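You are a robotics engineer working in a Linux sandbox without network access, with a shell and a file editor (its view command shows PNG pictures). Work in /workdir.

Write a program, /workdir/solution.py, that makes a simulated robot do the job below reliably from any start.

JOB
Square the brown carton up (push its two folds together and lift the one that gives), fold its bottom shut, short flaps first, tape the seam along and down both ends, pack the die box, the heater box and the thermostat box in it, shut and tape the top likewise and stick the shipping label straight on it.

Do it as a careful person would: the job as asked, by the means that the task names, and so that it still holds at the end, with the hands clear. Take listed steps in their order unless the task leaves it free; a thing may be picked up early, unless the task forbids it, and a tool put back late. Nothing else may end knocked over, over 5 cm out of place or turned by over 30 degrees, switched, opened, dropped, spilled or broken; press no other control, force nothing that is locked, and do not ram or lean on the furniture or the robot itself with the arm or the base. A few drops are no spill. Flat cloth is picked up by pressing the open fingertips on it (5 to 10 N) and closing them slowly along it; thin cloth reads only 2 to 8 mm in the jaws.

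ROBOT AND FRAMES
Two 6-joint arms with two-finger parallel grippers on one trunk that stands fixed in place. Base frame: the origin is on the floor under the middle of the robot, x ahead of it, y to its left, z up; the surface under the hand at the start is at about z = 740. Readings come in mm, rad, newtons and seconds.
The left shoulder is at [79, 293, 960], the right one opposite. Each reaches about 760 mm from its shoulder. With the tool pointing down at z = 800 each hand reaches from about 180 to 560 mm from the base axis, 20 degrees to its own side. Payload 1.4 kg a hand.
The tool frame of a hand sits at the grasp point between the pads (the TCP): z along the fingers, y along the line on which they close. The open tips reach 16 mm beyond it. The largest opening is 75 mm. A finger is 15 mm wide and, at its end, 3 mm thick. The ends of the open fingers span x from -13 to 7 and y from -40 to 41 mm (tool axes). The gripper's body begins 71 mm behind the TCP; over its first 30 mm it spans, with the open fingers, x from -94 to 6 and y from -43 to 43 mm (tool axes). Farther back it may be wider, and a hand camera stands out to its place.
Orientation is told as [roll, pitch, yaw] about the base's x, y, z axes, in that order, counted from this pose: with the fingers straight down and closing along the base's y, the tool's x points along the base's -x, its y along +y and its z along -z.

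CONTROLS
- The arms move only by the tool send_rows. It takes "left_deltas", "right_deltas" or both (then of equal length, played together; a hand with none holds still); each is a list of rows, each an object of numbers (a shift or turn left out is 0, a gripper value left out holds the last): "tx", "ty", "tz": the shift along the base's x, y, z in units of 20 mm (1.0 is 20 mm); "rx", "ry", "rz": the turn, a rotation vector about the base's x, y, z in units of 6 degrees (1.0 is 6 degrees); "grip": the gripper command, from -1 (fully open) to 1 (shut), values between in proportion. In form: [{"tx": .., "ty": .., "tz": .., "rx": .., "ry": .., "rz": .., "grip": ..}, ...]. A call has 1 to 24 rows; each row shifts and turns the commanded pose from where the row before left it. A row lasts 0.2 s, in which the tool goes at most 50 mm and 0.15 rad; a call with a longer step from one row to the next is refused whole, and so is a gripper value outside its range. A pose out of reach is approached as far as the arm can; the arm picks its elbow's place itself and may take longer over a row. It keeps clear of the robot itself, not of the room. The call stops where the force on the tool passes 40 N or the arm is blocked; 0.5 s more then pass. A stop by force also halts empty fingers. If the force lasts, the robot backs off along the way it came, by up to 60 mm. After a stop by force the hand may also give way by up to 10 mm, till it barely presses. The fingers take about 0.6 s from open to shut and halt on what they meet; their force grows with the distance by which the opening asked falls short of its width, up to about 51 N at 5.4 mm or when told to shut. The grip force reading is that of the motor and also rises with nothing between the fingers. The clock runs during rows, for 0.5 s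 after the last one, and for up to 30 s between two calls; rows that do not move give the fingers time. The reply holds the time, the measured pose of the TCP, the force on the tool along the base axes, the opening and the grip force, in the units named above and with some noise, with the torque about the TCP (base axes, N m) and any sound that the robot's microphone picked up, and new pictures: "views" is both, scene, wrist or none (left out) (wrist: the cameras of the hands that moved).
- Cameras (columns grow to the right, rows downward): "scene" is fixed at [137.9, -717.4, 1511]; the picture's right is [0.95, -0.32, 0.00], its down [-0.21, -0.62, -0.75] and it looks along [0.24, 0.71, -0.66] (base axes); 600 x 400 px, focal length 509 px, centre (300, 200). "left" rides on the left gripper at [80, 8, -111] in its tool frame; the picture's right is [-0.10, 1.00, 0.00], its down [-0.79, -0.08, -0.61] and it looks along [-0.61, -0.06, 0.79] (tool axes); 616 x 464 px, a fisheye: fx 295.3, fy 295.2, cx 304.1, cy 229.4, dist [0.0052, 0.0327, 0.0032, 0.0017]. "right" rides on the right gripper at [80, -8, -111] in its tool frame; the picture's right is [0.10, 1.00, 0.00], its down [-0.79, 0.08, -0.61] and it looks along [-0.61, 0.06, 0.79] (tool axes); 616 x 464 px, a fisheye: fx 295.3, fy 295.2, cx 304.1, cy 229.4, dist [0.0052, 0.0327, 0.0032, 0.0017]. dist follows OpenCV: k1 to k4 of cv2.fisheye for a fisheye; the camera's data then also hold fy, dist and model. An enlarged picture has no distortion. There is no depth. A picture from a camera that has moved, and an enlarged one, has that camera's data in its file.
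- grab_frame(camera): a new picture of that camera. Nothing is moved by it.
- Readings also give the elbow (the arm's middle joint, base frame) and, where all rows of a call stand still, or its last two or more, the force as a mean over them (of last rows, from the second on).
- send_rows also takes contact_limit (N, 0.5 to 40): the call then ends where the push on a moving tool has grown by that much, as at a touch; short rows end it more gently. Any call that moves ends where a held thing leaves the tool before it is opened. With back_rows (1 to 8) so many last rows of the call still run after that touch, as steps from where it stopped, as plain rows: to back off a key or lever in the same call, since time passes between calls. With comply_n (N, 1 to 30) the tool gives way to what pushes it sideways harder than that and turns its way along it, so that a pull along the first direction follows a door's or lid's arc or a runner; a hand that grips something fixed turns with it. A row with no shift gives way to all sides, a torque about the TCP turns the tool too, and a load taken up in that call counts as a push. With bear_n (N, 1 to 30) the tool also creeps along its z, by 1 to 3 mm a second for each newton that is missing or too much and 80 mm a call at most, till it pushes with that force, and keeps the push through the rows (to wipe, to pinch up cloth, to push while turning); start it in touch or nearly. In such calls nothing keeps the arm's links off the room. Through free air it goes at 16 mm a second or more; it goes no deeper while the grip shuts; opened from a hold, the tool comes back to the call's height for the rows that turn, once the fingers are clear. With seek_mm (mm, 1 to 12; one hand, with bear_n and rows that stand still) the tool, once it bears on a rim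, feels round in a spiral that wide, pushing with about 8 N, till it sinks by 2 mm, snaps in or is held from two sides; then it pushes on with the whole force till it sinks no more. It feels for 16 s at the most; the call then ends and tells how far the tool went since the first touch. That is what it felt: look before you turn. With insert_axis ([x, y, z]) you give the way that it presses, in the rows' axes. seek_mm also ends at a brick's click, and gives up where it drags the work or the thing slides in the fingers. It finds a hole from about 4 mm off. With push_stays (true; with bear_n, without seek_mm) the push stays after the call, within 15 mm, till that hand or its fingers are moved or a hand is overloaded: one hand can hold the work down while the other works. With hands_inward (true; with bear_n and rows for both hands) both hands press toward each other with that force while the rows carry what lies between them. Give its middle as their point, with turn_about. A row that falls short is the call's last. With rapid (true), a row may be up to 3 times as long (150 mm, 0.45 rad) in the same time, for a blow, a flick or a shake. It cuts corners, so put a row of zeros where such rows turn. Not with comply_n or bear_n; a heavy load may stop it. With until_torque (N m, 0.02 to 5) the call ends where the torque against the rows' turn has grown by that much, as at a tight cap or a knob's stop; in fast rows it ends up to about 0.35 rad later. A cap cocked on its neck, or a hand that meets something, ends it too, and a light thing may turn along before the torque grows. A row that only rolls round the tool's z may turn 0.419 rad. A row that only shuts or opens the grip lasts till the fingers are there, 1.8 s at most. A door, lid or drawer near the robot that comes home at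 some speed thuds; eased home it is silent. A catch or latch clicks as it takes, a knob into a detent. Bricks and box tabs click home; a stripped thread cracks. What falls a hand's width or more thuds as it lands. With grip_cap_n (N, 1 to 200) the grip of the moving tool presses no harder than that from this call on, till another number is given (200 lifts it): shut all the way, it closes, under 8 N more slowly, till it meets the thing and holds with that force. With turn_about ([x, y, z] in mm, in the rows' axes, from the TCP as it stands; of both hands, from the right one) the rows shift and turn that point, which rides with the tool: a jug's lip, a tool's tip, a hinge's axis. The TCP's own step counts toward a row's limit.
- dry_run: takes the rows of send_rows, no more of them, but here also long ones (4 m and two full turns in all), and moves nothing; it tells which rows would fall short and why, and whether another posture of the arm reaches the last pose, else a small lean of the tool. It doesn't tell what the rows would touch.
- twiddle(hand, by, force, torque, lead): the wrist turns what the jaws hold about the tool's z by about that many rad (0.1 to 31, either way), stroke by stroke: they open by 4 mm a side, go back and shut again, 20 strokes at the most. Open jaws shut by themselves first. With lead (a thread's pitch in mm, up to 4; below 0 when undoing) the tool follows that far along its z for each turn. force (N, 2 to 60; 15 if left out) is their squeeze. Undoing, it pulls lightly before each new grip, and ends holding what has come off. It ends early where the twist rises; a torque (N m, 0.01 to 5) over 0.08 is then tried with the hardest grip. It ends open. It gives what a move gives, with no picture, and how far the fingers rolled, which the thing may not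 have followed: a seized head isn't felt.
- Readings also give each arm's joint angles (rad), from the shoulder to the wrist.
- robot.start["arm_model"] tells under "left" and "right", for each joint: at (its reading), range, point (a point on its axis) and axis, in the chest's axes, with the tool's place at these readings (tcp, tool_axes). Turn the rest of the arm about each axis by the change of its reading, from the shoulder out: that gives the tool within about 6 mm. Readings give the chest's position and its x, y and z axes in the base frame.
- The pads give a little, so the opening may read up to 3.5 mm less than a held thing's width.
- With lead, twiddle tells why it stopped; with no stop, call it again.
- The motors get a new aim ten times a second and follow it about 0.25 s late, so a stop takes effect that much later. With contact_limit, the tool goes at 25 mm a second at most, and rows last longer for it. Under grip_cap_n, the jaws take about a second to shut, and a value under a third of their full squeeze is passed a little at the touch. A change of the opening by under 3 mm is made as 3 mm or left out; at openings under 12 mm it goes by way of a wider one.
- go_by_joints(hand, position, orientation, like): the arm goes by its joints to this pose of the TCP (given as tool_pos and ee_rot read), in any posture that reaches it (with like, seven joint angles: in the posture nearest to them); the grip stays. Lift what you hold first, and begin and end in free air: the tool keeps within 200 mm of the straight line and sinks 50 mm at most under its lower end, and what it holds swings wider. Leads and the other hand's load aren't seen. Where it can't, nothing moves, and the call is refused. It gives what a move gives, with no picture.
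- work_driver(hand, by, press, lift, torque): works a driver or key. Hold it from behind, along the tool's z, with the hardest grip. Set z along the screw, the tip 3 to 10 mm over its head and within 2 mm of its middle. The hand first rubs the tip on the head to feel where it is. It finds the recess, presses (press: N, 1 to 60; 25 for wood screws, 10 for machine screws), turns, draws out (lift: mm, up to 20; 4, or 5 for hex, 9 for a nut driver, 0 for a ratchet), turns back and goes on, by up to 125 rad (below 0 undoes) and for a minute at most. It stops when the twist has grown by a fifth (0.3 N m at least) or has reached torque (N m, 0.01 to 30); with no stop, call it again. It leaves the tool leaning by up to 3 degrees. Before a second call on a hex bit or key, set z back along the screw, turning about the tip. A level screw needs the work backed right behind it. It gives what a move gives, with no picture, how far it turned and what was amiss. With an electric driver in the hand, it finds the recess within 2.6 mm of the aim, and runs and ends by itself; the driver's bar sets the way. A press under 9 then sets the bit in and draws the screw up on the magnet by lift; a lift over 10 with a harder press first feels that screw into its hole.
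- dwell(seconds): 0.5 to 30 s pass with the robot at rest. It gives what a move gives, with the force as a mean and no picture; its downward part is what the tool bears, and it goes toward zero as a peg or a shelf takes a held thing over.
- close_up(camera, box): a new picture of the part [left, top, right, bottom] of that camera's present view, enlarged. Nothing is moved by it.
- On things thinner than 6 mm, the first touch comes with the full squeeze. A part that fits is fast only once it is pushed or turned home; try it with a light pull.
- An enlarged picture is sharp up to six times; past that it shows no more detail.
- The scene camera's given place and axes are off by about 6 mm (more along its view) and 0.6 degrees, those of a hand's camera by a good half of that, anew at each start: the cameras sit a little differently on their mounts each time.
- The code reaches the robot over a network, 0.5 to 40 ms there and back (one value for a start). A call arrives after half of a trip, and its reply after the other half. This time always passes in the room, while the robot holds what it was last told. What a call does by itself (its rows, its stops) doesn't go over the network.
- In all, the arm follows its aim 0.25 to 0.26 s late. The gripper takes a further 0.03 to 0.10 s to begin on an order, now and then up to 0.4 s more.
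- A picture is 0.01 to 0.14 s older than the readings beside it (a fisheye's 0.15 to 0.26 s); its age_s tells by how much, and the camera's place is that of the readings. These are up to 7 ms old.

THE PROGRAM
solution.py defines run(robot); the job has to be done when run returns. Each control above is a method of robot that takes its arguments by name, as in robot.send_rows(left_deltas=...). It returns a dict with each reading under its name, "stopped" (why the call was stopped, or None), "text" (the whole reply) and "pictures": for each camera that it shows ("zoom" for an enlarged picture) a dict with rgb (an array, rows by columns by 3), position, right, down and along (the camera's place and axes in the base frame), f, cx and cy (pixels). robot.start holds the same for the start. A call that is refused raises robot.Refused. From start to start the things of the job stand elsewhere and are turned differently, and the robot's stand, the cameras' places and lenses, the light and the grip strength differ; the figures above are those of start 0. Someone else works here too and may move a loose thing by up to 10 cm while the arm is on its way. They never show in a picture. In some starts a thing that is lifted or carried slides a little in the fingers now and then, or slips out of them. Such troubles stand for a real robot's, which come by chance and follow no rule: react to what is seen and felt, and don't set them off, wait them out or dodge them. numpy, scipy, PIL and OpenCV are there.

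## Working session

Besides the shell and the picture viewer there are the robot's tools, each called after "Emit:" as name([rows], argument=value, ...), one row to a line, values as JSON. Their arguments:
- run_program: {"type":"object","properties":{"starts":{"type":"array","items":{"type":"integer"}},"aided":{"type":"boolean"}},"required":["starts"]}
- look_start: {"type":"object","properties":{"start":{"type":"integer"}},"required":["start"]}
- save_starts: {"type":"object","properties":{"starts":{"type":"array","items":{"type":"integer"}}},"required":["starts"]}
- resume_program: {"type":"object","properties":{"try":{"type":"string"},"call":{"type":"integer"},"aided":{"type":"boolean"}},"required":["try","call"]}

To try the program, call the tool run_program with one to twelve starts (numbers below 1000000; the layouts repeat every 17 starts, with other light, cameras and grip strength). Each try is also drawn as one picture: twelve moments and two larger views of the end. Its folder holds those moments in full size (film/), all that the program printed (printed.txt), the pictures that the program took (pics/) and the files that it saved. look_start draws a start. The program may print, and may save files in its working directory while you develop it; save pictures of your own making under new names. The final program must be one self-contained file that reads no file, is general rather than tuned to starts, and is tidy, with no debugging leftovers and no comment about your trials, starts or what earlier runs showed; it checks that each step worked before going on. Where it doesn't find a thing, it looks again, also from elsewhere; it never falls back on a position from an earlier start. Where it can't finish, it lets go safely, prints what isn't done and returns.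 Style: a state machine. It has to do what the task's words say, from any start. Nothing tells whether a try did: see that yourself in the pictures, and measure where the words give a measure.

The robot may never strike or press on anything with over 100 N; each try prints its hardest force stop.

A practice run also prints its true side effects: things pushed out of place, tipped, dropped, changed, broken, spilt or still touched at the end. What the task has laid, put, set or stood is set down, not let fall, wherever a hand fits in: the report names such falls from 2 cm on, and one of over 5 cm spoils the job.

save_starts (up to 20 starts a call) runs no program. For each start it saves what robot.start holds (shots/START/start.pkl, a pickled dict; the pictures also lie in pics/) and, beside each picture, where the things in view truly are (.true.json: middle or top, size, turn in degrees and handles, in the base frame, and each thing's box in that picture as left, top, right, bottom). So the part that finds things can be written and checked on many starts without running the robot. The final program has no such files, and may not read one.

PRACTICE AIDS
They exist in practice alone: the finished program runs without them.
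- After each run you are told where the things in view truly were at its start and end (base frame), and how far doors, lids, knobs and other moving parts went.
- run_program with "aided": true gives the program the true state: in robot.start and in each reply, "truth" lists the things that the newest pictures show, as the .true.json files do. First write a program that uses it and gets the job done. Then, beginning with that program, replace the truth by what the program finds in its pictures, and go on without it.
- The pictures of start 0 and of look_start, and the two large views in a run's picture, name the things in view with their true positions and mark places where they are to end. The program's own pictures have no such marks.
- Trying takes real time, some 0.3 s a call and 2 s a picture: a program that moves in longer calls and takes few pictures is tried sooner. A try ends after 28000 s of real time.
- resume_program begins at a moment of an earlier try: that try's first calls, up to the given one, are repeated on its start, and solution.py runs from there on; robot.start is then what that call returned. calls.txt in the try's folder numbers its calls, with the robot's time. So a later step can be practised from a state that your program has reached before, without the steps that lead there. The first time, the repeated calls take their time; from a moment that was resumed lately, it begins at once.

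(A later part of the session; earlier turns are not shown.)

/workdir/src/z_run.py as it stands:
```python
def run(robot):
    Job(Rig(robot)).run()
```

```bash
cd /workdir && wc -l src/*.py && cat mk.sh && grep -n "flat" src/g_skill.py | head -30
```

```text
   113 src/a_geo.py
   287 src/b_arm.py
   168 src/c_things.py
   129 src/d_space.py
   108 src/dev.py
   258 src/e_see.py
   215 src/f_sight.py
   303 src/g_skill.py
   513 src/h_job.py
    12 src/survey.py
     2 src/z_run.py
  2108 total
#!/bin/bash
# ./mk.sh [dev|final] ; CK=glob STOP=state X=extra.py
cd /workdir
cat src/[a-y]_*.py > solution.py
if [ "$1" = final ]; then cat src/z_run.py >> solution.py; else
cat src/dev.py >> solution.py
[ -n "$X" ] && cat $X >> solution.py
[ -n "$PY" ] && echo "$PY" >> solution.py
[ -n "$STOP" ] && echo "STOP='$STOP'" >> solution.py
if [ -n "$CK" ]; then f=$(ls $CK); echo "RESUME = '$(base64 -w0 $f)'" >> solution.py; echo $f; fi
fi
python3 -m py_compile solution.py
54:        rig, flat = self.rig, self.carton.flat
57:        R, offset, wide = {}, dict.fromkeys(HANDS, np.zeros(3)), 12 if flat else 20
60:            R[h] = self.lean(h, (10, 18) if flat else (32, 40, 48, 22), spots[:2], spots[2:])
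74:        go((first + 25*flat*EZ, a, wide), settle=3)
75:        if flat:
78:        go((first, a, wide, 0), (first, a, -4, 0, -flat), (first, a, 0, squeeze/2, -3*flat), (first, a, 0, squeeze, -3*flat), speed=40)
82:                rig.steer(h, [toward(path[k - 1][1]), EZ][:1 + flat])
103:        sheet = grid(np.linspace(-a, a, int(a/15)), np.linspace(-b, b, int(b/15)), [15] if self.carton.flat else [25, 75])
104:        fingers = grid((-1, 1), (-15, 0, 15), (45,)) if self.carton.flat else np.zeros((0, 3))
132:            height = TABLE if carton.flat else carton.middle()[2] + 18
134:            lifted = [(middle + (10 if carton.flat else 4)*EZ, a) for middle, a in path]
135:            self.clamp([path[0], *lifted, path[-1]], carton.reach()[sides[0] % 2] + carton.flat, *((70, 4.5) if carton.flat else (90, 6)))
```

```bash
cd /workdir && cat src/g_skill.py
```

```text
# ---------------------------------------------------------------- the hands' skills

class Grip:
    """How a thing is held: the TCP and the tool's axes in the thing's own axes, the width between the jaws, and its drawbacks."""

    def __init__(self, at, R, width, opening, squeeze, cost=0.0):
        self.at, self.R, self.width, self.opening, self.squeeze, self.cost = at, R, width, opening, squeeze, cost

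    def goal(self, x, up=0.0, back=0.0, **how):
        R = rz(x[2]) @ self.R
        return Goal(on_table(x) + rz(x[2]) @ self.at + up*EZ - back*R[:, 2], R, point=TCP, **how)


class Hands:
    """What the hands can do."""
    SIDES = {LEFT: 0, RIGHT: 180}
    CLAMP_RANGE = -138, -42

    def __init__(self, rig):
        self.rig, self.space = rig, Space(rig)
        self.sight = Sight(rig, self.space)
        self.things, self.carton = self.sight.things, self.sight.things['carton']
        self.held, self.packed = {}, []

    def stand_aside(self, *hands):
        self.space.make_way(self.sight.wide.eye, self.carton.corners(), hands, 270)

    def lean(self, h, slants, spots, later=(), twists=(0, -25, 25)):
        """Axes in which shut fingers best reach these spots (a place and the heading of the push), as for a push along x.

        At the later spots the carton has come along."""
        options = grid(slants, range(-30, 55, 10), twists, (1, -1))
        R = np.array([frame(V(tand(slant), side*tand(pitch), -1), y=-side*EX) @ rz(twist) for slant, pitch, twist, side in options])
        rate = np.min([self.space.rate(h, at, rz(a) @ R, gap=0, tips=False, **{how: ['carton']})
                       for how, places in (('touching', spots), ('without', later)) for at, a in places], 0)
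        best = np.argmax(np.minimum(rate, 22) - np.abs(options[:, :3] - V(slants[0], 10, 0)) @ V(0.15, 0.05, 0.08))
        expect(rate[best] > -5, f'no room for the {h} hand')
        return R[best]

    def press(self, h, normal, force, point=TIP):
        """Presses on a face that is about where the hand is meant to be; returns how much farther on it is."""
        start = self.rig.wanted(h, point)[0]
        for _ in range(4):
            self.rig.move(**{h: Goal(push=force*normal, point=point)})
            at = self.rig.wanted(h, point)[0]
            beyond = (self.rig.where(h, point) - at) @ normal
            self.rig.move(**{h: Goal(at + beyond*normal, push=force*normal, point=point)}, speed=60)
            if abs(beyond) < 3:
                break
        return (self.rig.where(h, point) - start) @ normal

    def clamp(self, path, half, hover, squeeze=6):
        """Takes the carton between the shut fingers of both hands and carries it along a path of middles and headings."""
        rig, flat = self.rig, self.carton.flat
        (first, a), (last, b) = path[0], path[-1]
        stops = [(first, a), (first + hover*EZ, a), *path[1:], (last + hover*EZ, b)]
        R, offset, wide = {}, dict.fromkeys(HANDS, np.zeros(3)), 12 if flat else 20
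        for h, side in self.SIDES.items():
            spots = [(middle - (half + wide - 4)*toward(c + side), c + side) for middle, c in stops]
            R[h] = self.lean(h, (10, 18) if flat else (32, 40, 48, 22), spots[:2], spots[2:])

        def goals(middle, c, out, force=None, lift=0):
            return {h: Goal(middle + offset[h] - (half + out)*toward(c + side), rz(c + side) @ R[h], 0,
                            None if force is None else force*toward(c + side) + lift*EZ) for h, side in self.SIDES.items()}

        def go(*steps, **how):
            rig.move(**{h: [goals(*step)[h] for step in steps] for h in HANDS}, **how)

        def check(c):
            span = (rig.where(RIGHT) - rig.where(LEFT)) @ toward(c)
            expect(-25 < span - 2*half < 15, "the carton isn't between the fingers")
        self.space.approach(**goals(first + hover*EZ, a, wide + 6))
        self.sight.recheck('carton', *HANDS)
        go((first + 25*flat*EZ, a, wide), settle=3)
        if flat:
            go((first - 6*EZ, a, wide, 0), speed=60)
            offset = {h: (rig.where(h) - first)*EZ for h in HANDS}
        go((first, a, wide, 0), (first, a, -4, 0, -flat), (first, a, 0, squeeze/2, -3*flat), (first, a, 0, squeeze, -3*flat), speed=40)
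        check(a)
        for k in range(1, len(path), 3):
            for h in HANDS:
                rig.steer(h, [toward(path[k - 1][1]), EZ][:1 + flat])
            go(*[(middle, c, 0, squeeze, 0.7*len(self.packed)) for middle, c in path[k:k + 3]], speed=70, turn=30)
            check(path[k:k + 3][-1][1])
        go((last, b, 0, 0), (last + 3*EZ, b, wide, 0), speed=60)
        go((last + hover*EZ, b, wide + 6))

    def quarter_turns(self, yaw, turn):
        """Splits a turn of the carton into clampings: for each the side that is taken (0 to 3) and the share of the turn done."""
        steps, done = [], 0.0
        while not steps or abs(turn - done) > 2:
            headings = wrap(yaw + done + 90*np.arange(4) + 90) - 90
            gains = np.clip(headings + turn - done, *self.CLAMP_RANGE) - headings
            usable = (headings >= self.CLAMP_RANGE[0] - 3) & (headings <= self.CLAMP_RANGE[1] + 3)
            side = int(np.argmin(np.abs(turn - done - gains) + 1000*~usable + 3*(np.arange(4) % 2)))
            done += gains[side]
            steps.append((side, min(1.0, done/turn) if abs(turn) > 2 else 1.0))
        return steps[:-1] + [(steps[-1][0], 1.0)]

    def sweep(self, states, sides):
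        """Points that the carton covers in these states, with room for the fingers on these sides."""
        a, b = self.carton.reach()
        sheet = grid(np.linspace(-a, a, int(a/15)), np.linspace(-b, b, int(b/15)), [15] if self.carton.flat else [25, 75])
        fingers = grid((-1, 1), (-15, 0, 15), (45,)) if self.carton.flat else np.zeros((0, 3))
        return np.vstack([on_table(x) + np.vstack([sheet, fingers*V((a, b)[side % 2] + 35, 1, 1) @ rz(90*side).T]) @ rz(x[2]).T
                          for x, side in zip(states, sides)])

    def way_for_carton(self, target, loose=()):
        """The clearest way to a place and heading: its states, the side that is clamped at each, and the least room on it."""
        start = self.carton.x[:3]
        steps = self.quarter_turns(start[2], target[2] - start[2])
        shares = np.concatenate([np.linspace(a, b, 6) for a, (_, b) in zip([0] + [share for _, share in steps], steps)])
        sides = np.repeat([side for side, _ in steps], 6)
        ways = []
        for bulge in grid((0, -25, 25, -50), (0, -25, 25, -50, 50), (0,)):
            states = start + shares[:, None]*(target - start) + np.sin(math.pi*shares)[:, None]*bulge
            room = np.array([self.space.distance(self.sweep([x], [side]), ['carton', *loose]).min() for x, side in zip(states, sides)])
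            ways.append((np.minimum(room, 20).mean() + min(room[1:].min(), 15) - 0.04*norm(bulge), states, room[1:].min()))
            if ways[-1][0] >= 35:
                break
        _, states, room = max(ways, key=lambda way: way[0])
        return states, sides, room

    def shift_carton(self, target, slack=V(15, 15, 5)):
        """Slides the carton to a place and heading."""
        carton = self.carton
        for _ in range(7):
            self.sight.locate('carton')
            if (np.abs(carton.x[:3] - target) < slack).all():
                return
            states, sides, _ = self.way_for_carton(target)
            height = TABLE if carton.flat else carton.middle()[2] + 18
            path = [(V(x, y, height), wrap(yaw + 90*sides[0])) for x, y, yaw in states[:6]]
            lifted = [(middle + (10 if carton.flat else 4)*EZ, a) for middle, a in path]
            self.clamp([path[0], *lifted, path[-1]], carton.reach()[sides[0] % 2] + carton.flat, *((70, 4.5) if carton.flat else (90, 6)))
            carton.x[:3] = states[5]
        raise Trouble("the carton doesn't go where it should")

    def turn_carton(self, degrees, place=None):
        """Slides the standing carton to its place, with either end toward this heading."""
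        yaw = self.carton.x[2]
        self.shift_carton(V(*(self.bench if place is None else place), yaw + wrap(degrees - yaw, 180)))

    def roll_carton(self, before, height, place, form):
        """Rolls the carton a quarter turn away from the robot, into another form, and sets it down at a place.

        It is lifted by a point on its ends, so far before its middle and at this height, and swings round by its own weight."""
        carton = self.carton
        carton.x[2] = a = wrap(carton.x[2] + 90, 180) - 90
        ahead, lying = toward(a + 90), carton.form.lying
        at = carton.place - before*ahead + height*EZ + lying*(height - 72)/tand(carton.x[3])*toward(a)
        beyond = before + (74 if not lying else 52 if carton.form.lower_shut else 121)
        end = on_table(place) + (height - (74 if lying else 121))*ahead + (beyond - 1)*EZ
        top = end*FLAT + (TABLE + math.hypot(beyond, height) + 18)*EZ - 10*ahead
        path = [(at + s*(top - at), a) for s in np.linspace(0, 1, 4)] + [(top + s*(end - top) + lift*EZ, a) for s, lift in ((0.5, 0), (1, 0), (1, -1))]
        carton.forms = [carton.form, form]
        try:
            self.clamp(path, 104, 100, 5)
            carton.x[:2], carton.form = place, form
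        finally:
            carton.x[3], carton.doubt[3] = 90 if form.lower_shut else carton.x[3], 3 if form.lower_shut else 12
            self.lose_sight((carton.x[:2] + place)/2, (220, 300, 176))

    def lose_sight(self, place, size):
        """Till the carton is seen again, the arms keep out of all the room that it may take up."""
        self.space.things['carton'] = unknown = Thing([Block((0, 0, size[2]/2), size)])
        unknown.x = V(*place[:2], self.carton.x[2])

    def fold(self, flap, path, rest, remedy=None):
        """One hand pushes a flap in about its crease, while the other keeps the carton from sliding; it springs back to rest.

        The path gives the fingertips' way inward and upward from the crease, and the slope and strength of their push."""
        rig, carton = self.rig, self.carton
        crease, inward = carton.crease(flap)
        h, a = (LEFT if inward[1] < 0 else RIGHT), heading(inward)
        across = (carton.LONG, carton.SHORT)[flap > 1] + carton.CARD

        def spot(d, z):
            return crease + d*inward + z*EZ
        before, carton.form = carton.form, carton.form.folded(120, flap)
        try:
            pusher = rz(a) @ self.lean(h, (22, 30, 14), [(spot(*step[:2]), a) for step in [(-25, 90), *path]])
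        finally:
            carton.form = before
        backstop = rz(a + 180) @ self.lean(OTHER[h], (25, 33, 17), [(spot(across + d, z), a + 180) for d, z in ((25, 90), (4, -16))])

        def go(*steps, **how):
            rig.move(**{h: [Goal(spot(d, z), pusher, 0, push) for (d, z, push), _ in steps],
                        OTHER[h]: [Goal(spot(across + d, z), backstop, 0, push) for _, (d, z, push) in steps]}, **how)
        self.space.approach(**{h: Goal(spot(-25, 90), pusher, 0), OTHER[h]: Goal(spot(across + 25, 90), backstop, 0)})
        self.sight.recheck('carton', *HANDS)
        crease = carton.crease(flap)[0]
        go(((-22, 57, None), (20, -16, None)), settle=3)
        carton.forms = [before.folded(angle, flap) for angle in (0, rest)]
        steps = [((d, z, force*(cosd(slope)*inward - sind(slope)*EZ)), (4, -16, -0.7*force*cosd(slope)*inward)) for d, z, slope, force in path]
        go(((-12, 57, TOUCH), (4, -16, TOUCH)), *steps[:-3], speed=60)
        expect((rig.lag(OTHER[h]) - rig.lag(h)) @ inward < 17, "the flap doesn't give", remedy)
        go(*steps[-3:], speed=60, hold=10*(flap > 1))
        expect(norm(rig.lag(h)) < 20, "the flap doesn't go down", remedy)
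        go(((50, 22, TOUCH), (10, -16, TOUCH)), ((35, 55, TOUCH), (25, -10, TOUCH)), speed=80)
        go(((25, 90, None), (25, 90, None)))
        carton.form, carton.forms = carton.forms[1], []

    def rate_grips(self, h, name, grips, x):
        """How well a thing in this state can be taken with each grip."""
        at, R = (np.array([getattr(grip, part) for grip in grips]) for part in ('at', 'R'))
        at, R, gaps = on_table(x) + at @ rz(x[2]).T, rz(x[2]) @ R, np.array([grip.opening for grip in grips])
        rate = np.zeros(len(grips))
        for gap in set(gaps):
            k = gaps == gap
            rate[k] = np.min([self.space.rate(h, at[k] - back*R[k, :, 2], R[k], TCP, gap=gap, without=[name]) for back in (0, 35, 70)], 0)
        return rate

    def grasp(self, h, name, grip):
        rig, arm, thing = self.rig, self.rig.arm[h], self.things[name]
        self.space.approach(**{h: grip.goal(thing.x, back=70, gap=grip.opening)})
        self.sight.recheck(name, h)
        rig.move(**{h: grip.goal(thing.x, back=30)}, settle=2)
        rig.move(**{h: grip.goal(thing.x, push=TOUCH)}, speed=80)
        rig.move(**{h: Goal(gap=0, push=TOUCH)}, hold=7, cap=grip.squeeze)
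        if not -6 < rig.gap(h) - grip.width < 4 + 20*abs(grip.R[2, 1]):
            rig.move(**{h: Goal(gap=grip.opening, push=TOUCH)}, hold=3, cap=200)
            raise Trouble(f"the {name} isn't in the fingers")
        off = grip.R.T @ (thing.axes.T @ (rig.where(h, TCP) - thing.place) - grip.at)
        grip = Grip(grip.at + grip.R @ (off*V(1, 0, 1)), grip.R, grip.width, grip.opening, grip.squeeze)
        balls = thing.balls()
        arm.held = np.column_stack([(balls[:, :3] - grip.at) @ grip.R, balls[:, 3]])
        arm.load = thing.weight, arm.held[:, :3].mean(0)
        self.held[h] = name, grip
        del self.space.things[name]

    def take(self, h, name, grip):
        self.grasp(h, name, grip)
        self.rig.move(**{h: self.held[h][1].goal(self.things[name].x, up=25)}, speed=100)

    def feel_grip(self, h):
        name, grip = self.held[h]
        expect(self.rig.gap(h) > grip.width - 8, f'the {name} has slipped out of the fingers')
        return name, grip

    def check_grip(self, h, form, *cameras):
        """Looks how a held thing sits in the fingers by now."""
        name, grip = self.feel_grip(h)
        tcp, R = self.rig.pose(h)
        axes = R @ grip.R.T
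        seen = self.sight.check_hold(h, form, tcp - axes @ grip.at, axes, (5, 1.5, 5, 0.7, 5, 0.7), *cameras)
        if seen is not None:
            origin, axes = seen
            self.held[h] = name, Grip(axes.T @ (tcp - origin), axes.T @ R, grip.width, grip.opening, grip.squeeze)

    def lower(self, h, goals):
        """Takes what a hand holds down through these goals, till it bears on something; returns how far above the last it is."""
        rig = self.rig
        free = rig.force(h)[2]
        for k, goal in enumerate(goals + goals[-1:]*3):
            if k >= len(goals):
                if rig.lag(h, TCP)[2] < 4:
                    break
                rig.steer(h, [EX, EY], TCP, 0.8)
            rig.move(**{h: goal}, speed=50)
            if rig.force(h)[2] - free > 9 and rig.lag(h, TCP)[2] > 3:
                break
        self.feel_grip(h)
        return (rig.where(h, TCP) - goals[-1].at)[2]

    def let_go(self, h, gap):
        name, _ = self.held.pop(h)
        arm = self.rig.arm[h]
        arm.held, arm.load = np.zeros((0, 4)), None
        self.rig.move(**{h: Goal(gap=gap, push=TOUCH)}, hold=3, cap=200)
        return name

    def put(self, h, x):
        """Sets what a hand holds down on the table."""
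        grip = self.held[h][1]
        self.space.approach(**{h: grip.goal(x, up=28)})
        self.rig.move(**{h: grip.goal(x, up=20)}, settle=3)
        self.lower(h, [grip.goal(x, up=up, push=TOUCH) for up in (8, -2)])
        self.leave(h, x)

    def leave(self, h, x):
        name, grip = self.held[h]
        self.things[name].x, self.space.things[name] = x, self.things[name]
        self.let_go(h, grip.opening)
        self.rig.move(**{h: grip.goal(x, back=70)})

    def back_off(self):
        """Takes both hands off whatever they touch; what they have lost is noted as lying about."""
        for h, (name, grip) in list(self.held.items()):
            if self.rig.gap(h) < grip.width - 8:
                self.space.things[self.let_go(h, grip.opening)] = self.things[name]
        goals = {}
        for h in HANDS:
            at, R = self.rig.where(h), self.rig.wanted(h)[1]
            away = unit((at - self.carton.place)*FLAT)
            ways = np.array([at + far*unit(way) for far in (100, 70, 35, 10) for way in (-R[:, 2], EZ - R[:, 2], EZ, EZ + away)])
            q, margin = self.rig.arm[h].solve(ways - R @ TIP, np.array([R]*len(ways)))
            worth = np.minimum(np.minimum(margin, self.space.room({h: q})), 15) - 0.7*np.arange(len(ways))
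            goals[h] = [Goal(at, push=TOUCH), Goal(ways[np.argmax(worth)])]
        self.rig.move(**goals, speed=100)
        self.rig.realign()
```

```bash
cd /workdir && sed -n 1,270p src/h_job.py
```

```text
# ---------------------------------------------------------------- the job

def tilted(degrees):
    """Tool axes with x along x and the fingers down, but pointing along x by so much."""
    return frame(V(sind(degrees), 0, -cosd(degrees)), x=EX)


def box_grips(box, rolls=(0,), shifts=(0, -20, 20)):
    length, width, height = 2*box.form[0].half
    grips = []
    for turn in (0, 180) + (90, 270)*int(length < 70):
        across = length if turn % 180 else width
        for tilt, roll, shift, extra in grid((15, 0, -18, -35, -50), rolls, shifts if length > 70 else (0,), (24, 14)):
            grips.append(Grip(rz(turn) @ V(shift, 0, height - 4), rz(turn) @ rot(EX, roll) @ tilted(tilt), across, min(75, across + extra),
                              14, 0.3*abs(roll) + 0.05*abs(tilt) + 0.1*abs(shift) + 0.5*(24 - min(extra, 75 - across))))
    return grips


def packing_grips(box):
    length, width, height = 2*box.form[0].half
    return [Grip(rz(turn) @ V(12*(length > 70), 0, height - 1), rz(turn) @ tilted(15), width, width + extra, 14, 0.5*(24 - extra))
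            for turn in (0, 180) for extra in (23, 14)]


HANDLE = V(-62, -19, 25)
TURNING_GRIPS = [Grip(HANDLE, rot(EY, -pitch) @ DOWN, 20, 52, 200, 0.1*pitch) for pitch in (5, 20, 35)]
TAPING_GRIP = Grip(HANDLE, tilted(33), 20, 52, 200)
ROLLER = V(141, -50, 29)
SHORT_FOLD = ((-2, 58, 0, 2), (20, 55, 20, 4), (41, 43, 45, 4), (52, 22, 70, 4), (53, 2, 90, 4), (52, -11, 90, 4))
LONG_FOLD = ((-4, 58, 0, 2), (8, 58, 15, 5), (20, 56, 25, 6), (41, 43, 45, 6), (52, 22, 70, 6), (53, 4, 90, 6), (53, 2, 90, 9))
LANES = {'die box': (1, 42, 44, 16), 'heater box': (1, 40, -22, 0), 'thermostat box': (-1, 65, -15, 0)}


class Job(Hands):
    """The state machine. Each state looks, acts, checks what came of it and names the next state."""

    TRIES = 7

    def __init__(self, rig):
        super().__init__(rig)
        self.visits, self.troubled, self.gun_moved = collections.Counter(), False, False
        self.folded = self.taped = 0

    def step(self, state):
        if self.troubled:
            self.recover()
        return getattr(self, state)()

    def run(self, state='survey'):
        while state != 'done':
            stage = state, self.carton.form.lower_shut, self.folded, self.taped, len(self.packed)
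            self.tries = self.visits[stage] = self.visits[stage] + 1
            if self.tries > self.TRIES:
                return
            try:
                state = self.step(state)
            except Trouble as why:
                print(f"{state.replace('_', ' ')}: {why}")
                state, self.troubled = why.remedy or state, True

    def recover(self):
        """Frees the hands, so that a state can begin anew."""
        self.back_off()
        for h, (name, _) in list(self.held.items()):
            self.put(h, self.things[name].x)
        self.troubled = False

    def survey(self):
        self.sight.survey()
        self.measure_table()
        return 'ready_gun'

    def measure_table(self):
        """The table reaches at least as far as what stands on it; the room's wall may be right beside that."""
        feet = np.vstack([self.things[name].corners() for name in (*BOXES, 'label feeder')] + [self.carton.place - 70*EX])
        self.feet, self.left_end = feet, max(340, feet[:, 1].max())
        self.space.room_parts.append(Block((500, self.left_end + 290, 1000), (2000, 400, 2000)))

    def front(self, y):
        """From where on there is table for certain."""
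        return np.minimum(330, (self.feet[:, 0] + 0.12*np.abs(self.feet[:, 1] - np.asarray(y)[..., None])).min(-1))

    def best_grip(self, h, name, grips, *states):
        rate = np.min([self.rate_grips(h, name, grips, x) for x in states], 0)
        worth = np.minimum(rate, 15) - [grip.cost for grip in grips] - 100*(rate < 3)
        return grips[np.argmax(worth)], worth.max()

    def gun_stand(self):
        """Where the gun lies so that the hand can take it from the front, out of the carton's way."""
        gun, roll, options = self.things['tape gun'], GUN[1].centre*FLAT, []
        start = on_table(self.gun_home) + rz(self.gun_home[2]) @ roll
        for dx, dy, yaw in grid((0, -30, 30, -60), (0, -35, -70), (45, 58, 70, 82)):
            x = V(*(start + V(dx, dy, 0) - rz(yaw) @ roll)[:2], yaw)
            balls = gun.balls()
            room = (self.space.distance(on_table(x) + balls[:, :3] @ rz(yaw).T, ['tape gun']) - balls[:, 3]).min()
            reach = min(self.rate_grips(RIGHT, 'tape gun', [TAPING_GRIP], x)[0],
                        self.best_grip(RIGHT, 'tape gun', TURNING_GRIPS, gun.x, x)[1] + 8)
            cost = 0.03*abs(dx) - 0.03*dy + 0.1*max(0, start[1] + dy + 470) + 0.2*max(0, self.front(x[1]) + 40 - start[0] - dx)
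            options.append((min(room, 25) + min(reach, 18) - cost, x))
        return max(options, key=lambda option: option[0])[1]

    def move_gun(self, x):
        gun = self.things['tape gun']
        self.take(RIGHT, 'tape gun', self.best_grip(RIGHT, 'tape gun', TURNING_GRIPS, gun.x, x)[0])
        grip, self.gun_moved = self.held[RIGHT][1], True
        self.rig.move(right=[grip.goal(gun.x + s*(x - gun.x), up=25) for s in (0.5, 1)], speed=100, turn=30)
        self.put(RIGHT, x)

    def ready_gun(self):
        self.sight.locate('tape gun')
        if not self.gun_moved:
            self.gun_home = self.things['tape gun'].x.copy()
        self.move_gun(self.gun_stand())
        return 'make_room'

    def squaring_room(self, x):
        """Points that the carton and the fingers pass while it is squared up."""
        wall = [(-170 - d, v, d + 5) for d in range(0, 101, 20) for v in np.linspace(-121, 121, 9)]
        fingers = [(u, v, z) for u, z in ((-200, 15), (-235, 50), (-265, 80), (205, 15), (235, 55)) for v in (-20, 0, 25, 50)]
        return np.vstack([on_table(x) + np.array(wall + fingers) @ rz(x[2]).T, self.sweep([x], [0])])

    def working_room(self, place):
        """Points that the standing carton passes as it is turned."""
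        return on_table(place) + np.array([r*toward(a) + z*EZ for r in (50, 100, 135) for a in range(0, 360, 12) for z in (20, 75)])

    def choose_places(self):
        """Where the carton is squared up, and where it then stands."""
        fixed, yaw = ['carton', *BOXES], self.carton.x[2]
        front = float(self.front(-120))

        def worth(points):
            near = np.minimum(self.space.distance(points, ['carton']), 15)
            return 2*min(self.space.distance(points, fixed).min(), 20) + 0.3*np.mean(np.sort(near)[:10]).clip(-20)
        self.bench = max(grid((370, 385, 400, 415), range(-170, -99, 15)),
                         key=lambda p: worth(self.working_room(p)) - 0.1*abs(p[1] + 125) - 0.15*abs(p[0] - max(385, front + 90)))
        self.packing_place = max(((self.rig.arm[LEFT].base + 490*toward(a))[:2] for a in np.arange(-54, -46, 1.5)),
                                 key=lambda p: worth(self.working_room(p)) - 0.15*abs(p[0] - max(370, front + 70)))
        self.flat_place = max(grid(range(340, 441, 20), range(-230, -39, 15), yaw + wrap(V(-90, -98, -82) - yaw)),
                              key=lambda x: worth(self.squaring_room(x)) - 0.4*abs(wrap(x[2] + 90))
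                              - 0.04*abs(x[1] + 130) - 0.1*abs(x[0] - 385) - 0.3*max(0, front + 60 - x[0]))
        states, sides, _ = self.way_for_carton(self.flat_place, BOXES)
        self.keep_free = np.vstack([self.sweep(states, sides), self.squaring_room(self.flat_place),
                                    self.working_room(self.bench), self.working_room(self.packing_place)])

    def spots_for(self, name):
        """Free places for a box, from which it can be packed; the handiest first."""
        box = self.things[name]
        xs = grid(range(220, 541, 20), np.arange(60, self.left_end, 20), range(0, 180, 15))
        R, part = turns(xs[:, 2]), box.form[0]
        places = np.column_stack([xs[:, :2], np.full(len(xs), TABLE)])
        rim = places[:, None] + (part.centre + grid(np.linspace(-1, 1, 6), (-1, 0, 1), (0,))*part.half) @ np.swapaxes(R, 1, 2)
        room = self.space.distance(rim, [name]).min(1)
        keep = (room > 18) & (rim[..., 1].max(1) < self.left_end) & (rim[..., 0].min(1) > self.front(xs[:, 1]) - 10)
        xs, R, places, room = xs[keep], R[keep], places[keep], room[keep]
        aside = part.distance((self.keep_free - places[:, None]) @ R).min(1)
        reach = np.max([np.min([self.space.rate(LEFT, places + R @ (grip.at - back*grip.R[:, 2]), R @ grip.R, TCP, gap=grip.opening,
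                                                without=[name]) for back in (0, 70)], 0) for grip in packing_grips(box)[::2]], 0)
        worth = np.minimum(reach, 15) + 0.4*np.minimum(room, 50) + np.minimum(aside, 25) - 0.02*np.linalg.norm(places - box.place, axis=1)
        return [xs[k] for k in np.argsort(-worth) if reach[k] > 5 and aside[k] > 10]

    def move_box(self, name):
        """Sets a box down at a better place; tells whether there is one that the hand gets it to."""
        box = self.things[name]
        grips = box_grips(box)
        grips = [grip for grip, rate in zip(grips, self.rate_grips(LEFT, name, grips, box.x)) if rate > 3]
        if not grips:
            return self.drag_box(name)
        for spot in self.spots_for(name)[:40]:
            grip, worth, x = max(((*self.best_grip(LEFT, name, grips, box.x, x), x) for x in (spot, spot - V(0, 0, 180))),
                                 key=lambda option: option[1])
            if worth > -50:
                self.take(LEFT, name, grip)
                self.put(LEFT, x)
                return True
        return False

    def drag_box(self, name):
        """Slides a box that the hand can only take askew to where it gets at it better; tells whether it could."""
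        box = self.things[name]
        grip, worth = self.best_grip(LEFT, name, box_grips(box, range(-30, 31, 10), range(-44, 45, 22)), box.x)
        balls, square, options = box.balls(), box_grips(box), []
        for shift in grid(range(-75, 76, 25), range(-75, 76, 25), (0,)):
            way = box.place + balls[:, :3] @ box.axes.T + np.linspace(0, 1, 5)[:, None, None]*shift
            room, (x, y, _) = (self.space.distance(way, [name]) - balls[:, 3]).min(1), way[-1].T
            on_top = (shift[0] > 0 or x.min() > self.front(y).max()) and (shift[1] <= 0 or y.max() < self.left_end)
            if on_top and room.min() >= min(room[0], 5) and self.rate_grips(LEFT, name, [grip], box.x + shift)[0] > 3:
                options.append((self.best_grip(LEFT, name, square, box.x + shift)[1] + 0.1*min(room[-1], 40) - 0.02*norm(shift), box.x + shift))
        better, x = max(options, key=lambda option: option[0], default=(-100, None))
        if min(worth, better) < -50:
            return False
        self.grasp(LEFT, name, grip)
        self.rig.move(left=self.held[LEFT][1].goal(x, up=1, push=TOUCH), speed=50)
        self.leave(LEFT, x)
        return True

    def make_room(self):
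        """Moves the boxes that lie where the carton has to go."""
        self.choose_places()
        room = {name: self.things[name].blocks()[0].distance(self.keep_free).min() for name in BOXES}
        for name in sorted(BOXES, key=room.get):
            if room[name] < 8:
                self.sight.locate(name)
                if self.move_box(name):
                    return 'make_room'
        return 'square_up'

    def square_up(self):
        """Opens the carton, unless it shows to be open."""
        carton = self.carton
        self.sight.locate('carton')
        carton.skews = ()
        if carton.x[3] > 70:
            return 'stand_up'
        if carton.x[3] < 9:
            carton.x[3], carton.doubt[3] = 2, 0
            self.shift_carton(self.flat_place, V(12, 8, 5))
        u, v, _ = carton.axes.T

        def slanted(degrees):
            return rot(v, degrees) @ rz(carton.x[2] + 90) @ DOWN
        anchor, hinge = self.touch_folds(u, slanted)
        try:
            self.lift_fold(anchor, hinge, u, slanted)
            self.overbend(anchor, hinge, u, slanted)
        finally:
            carton.x[:2], carton.skews, carton.doubt[3] = (anchor + 103*u)[:2], (85, 58, 30, 2), 12
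            self.lose_sight(carton.place + 30*u, (320, 250, 150))
        return 'square_up'

    def touch_folds(self, u, slanted):
        """Plants the left fingers behind the left fold and sets the right ones to the right fold, at just its height.

        Returns where the left ones are, and the crease about which the right ones then swing."""
        rig, carton = self.rig, self.carton
        half, rise = 100 + 70*cosd(carton.x[3]), 140*(sind(carton.x[3]) - sind(2))

        def tips(height, **how):
            return {LEFT: Goal(carton.place - (half + 12)*u + height*EZ, slanted(-28), 0, **how),
                    RIGHT: Goal(carton.place + (half + 16)*u + (height + rise)*EZ, slanted(25), 0, **how)}
        self.space.approach(**tips(70))
        self.sight.recheck('carton', *HANDS)
        rig.move(**tips(22), settle=2)
        rig.move(**tips(-7, push=TOUCH), speed=60)
        level = rig.where(RIGHT)[2] + 0.32*rig.force(RIGHT)[2] + (8, 9.5, 7, 10.5)[(self.tries - 1) % 4] if carton.flat else TABLE + rise
        foot, aim = rig.where(LEFT)*FLAT, level
        rig.move(left=Goal(rig.where(LEFT), push=-7*EZ))
        for _ in range(4):
            rig.move(right=Goal(foot + (2*half + 26)*u + aim*EZ), speed=40, settle=0.8)
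            rig.move(right=Goal(foot + (2*half - 12)*u + aim*EZ, push=TOUCH), speed=25)
            anchor, start = rig.where(LEFT), rig.where(RIGHT)
            if abs(level - start[2]) < 1.6 or not carton.flat:
                break
            aim += 0.8*(level - start[2])
        expect(abs((start - anchor) @ u - 2*half - 2) < 8 or not carton.flat, "the folds aren't between the fingers")
        return anchor, start - 140*(cosd(carton.x[3])*u + sind(carton.x[3])*EZ)

    def lift_fold(self, anchor, hinge, u, slanted):
        """Pushes the folds together and lifts the right one, till the walls are past square."""
        rig, skew = self.rig, self.carton.x[3]

        def push(angle, force):
            at = hinge + 140*(cosd(angle)*u + sind(angle)*EZ)
            line = unit(at - anchor)
            return (Goal(R=slanted(-max(28, angle - 60)), push=max(0, force - 4)*line - 7*EZ),
                    Goal(at, slanted(25 + 0.3*min(angle, 40)), push=-force*line))

        def go(*steps):
            for left, right in (push(*step) for step in steps if step[0] >= skew):
                rig.move(left=left, right=right, speed=60)
            return norm(rig.where(RIGHT) - rig.where(LEFT))
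```

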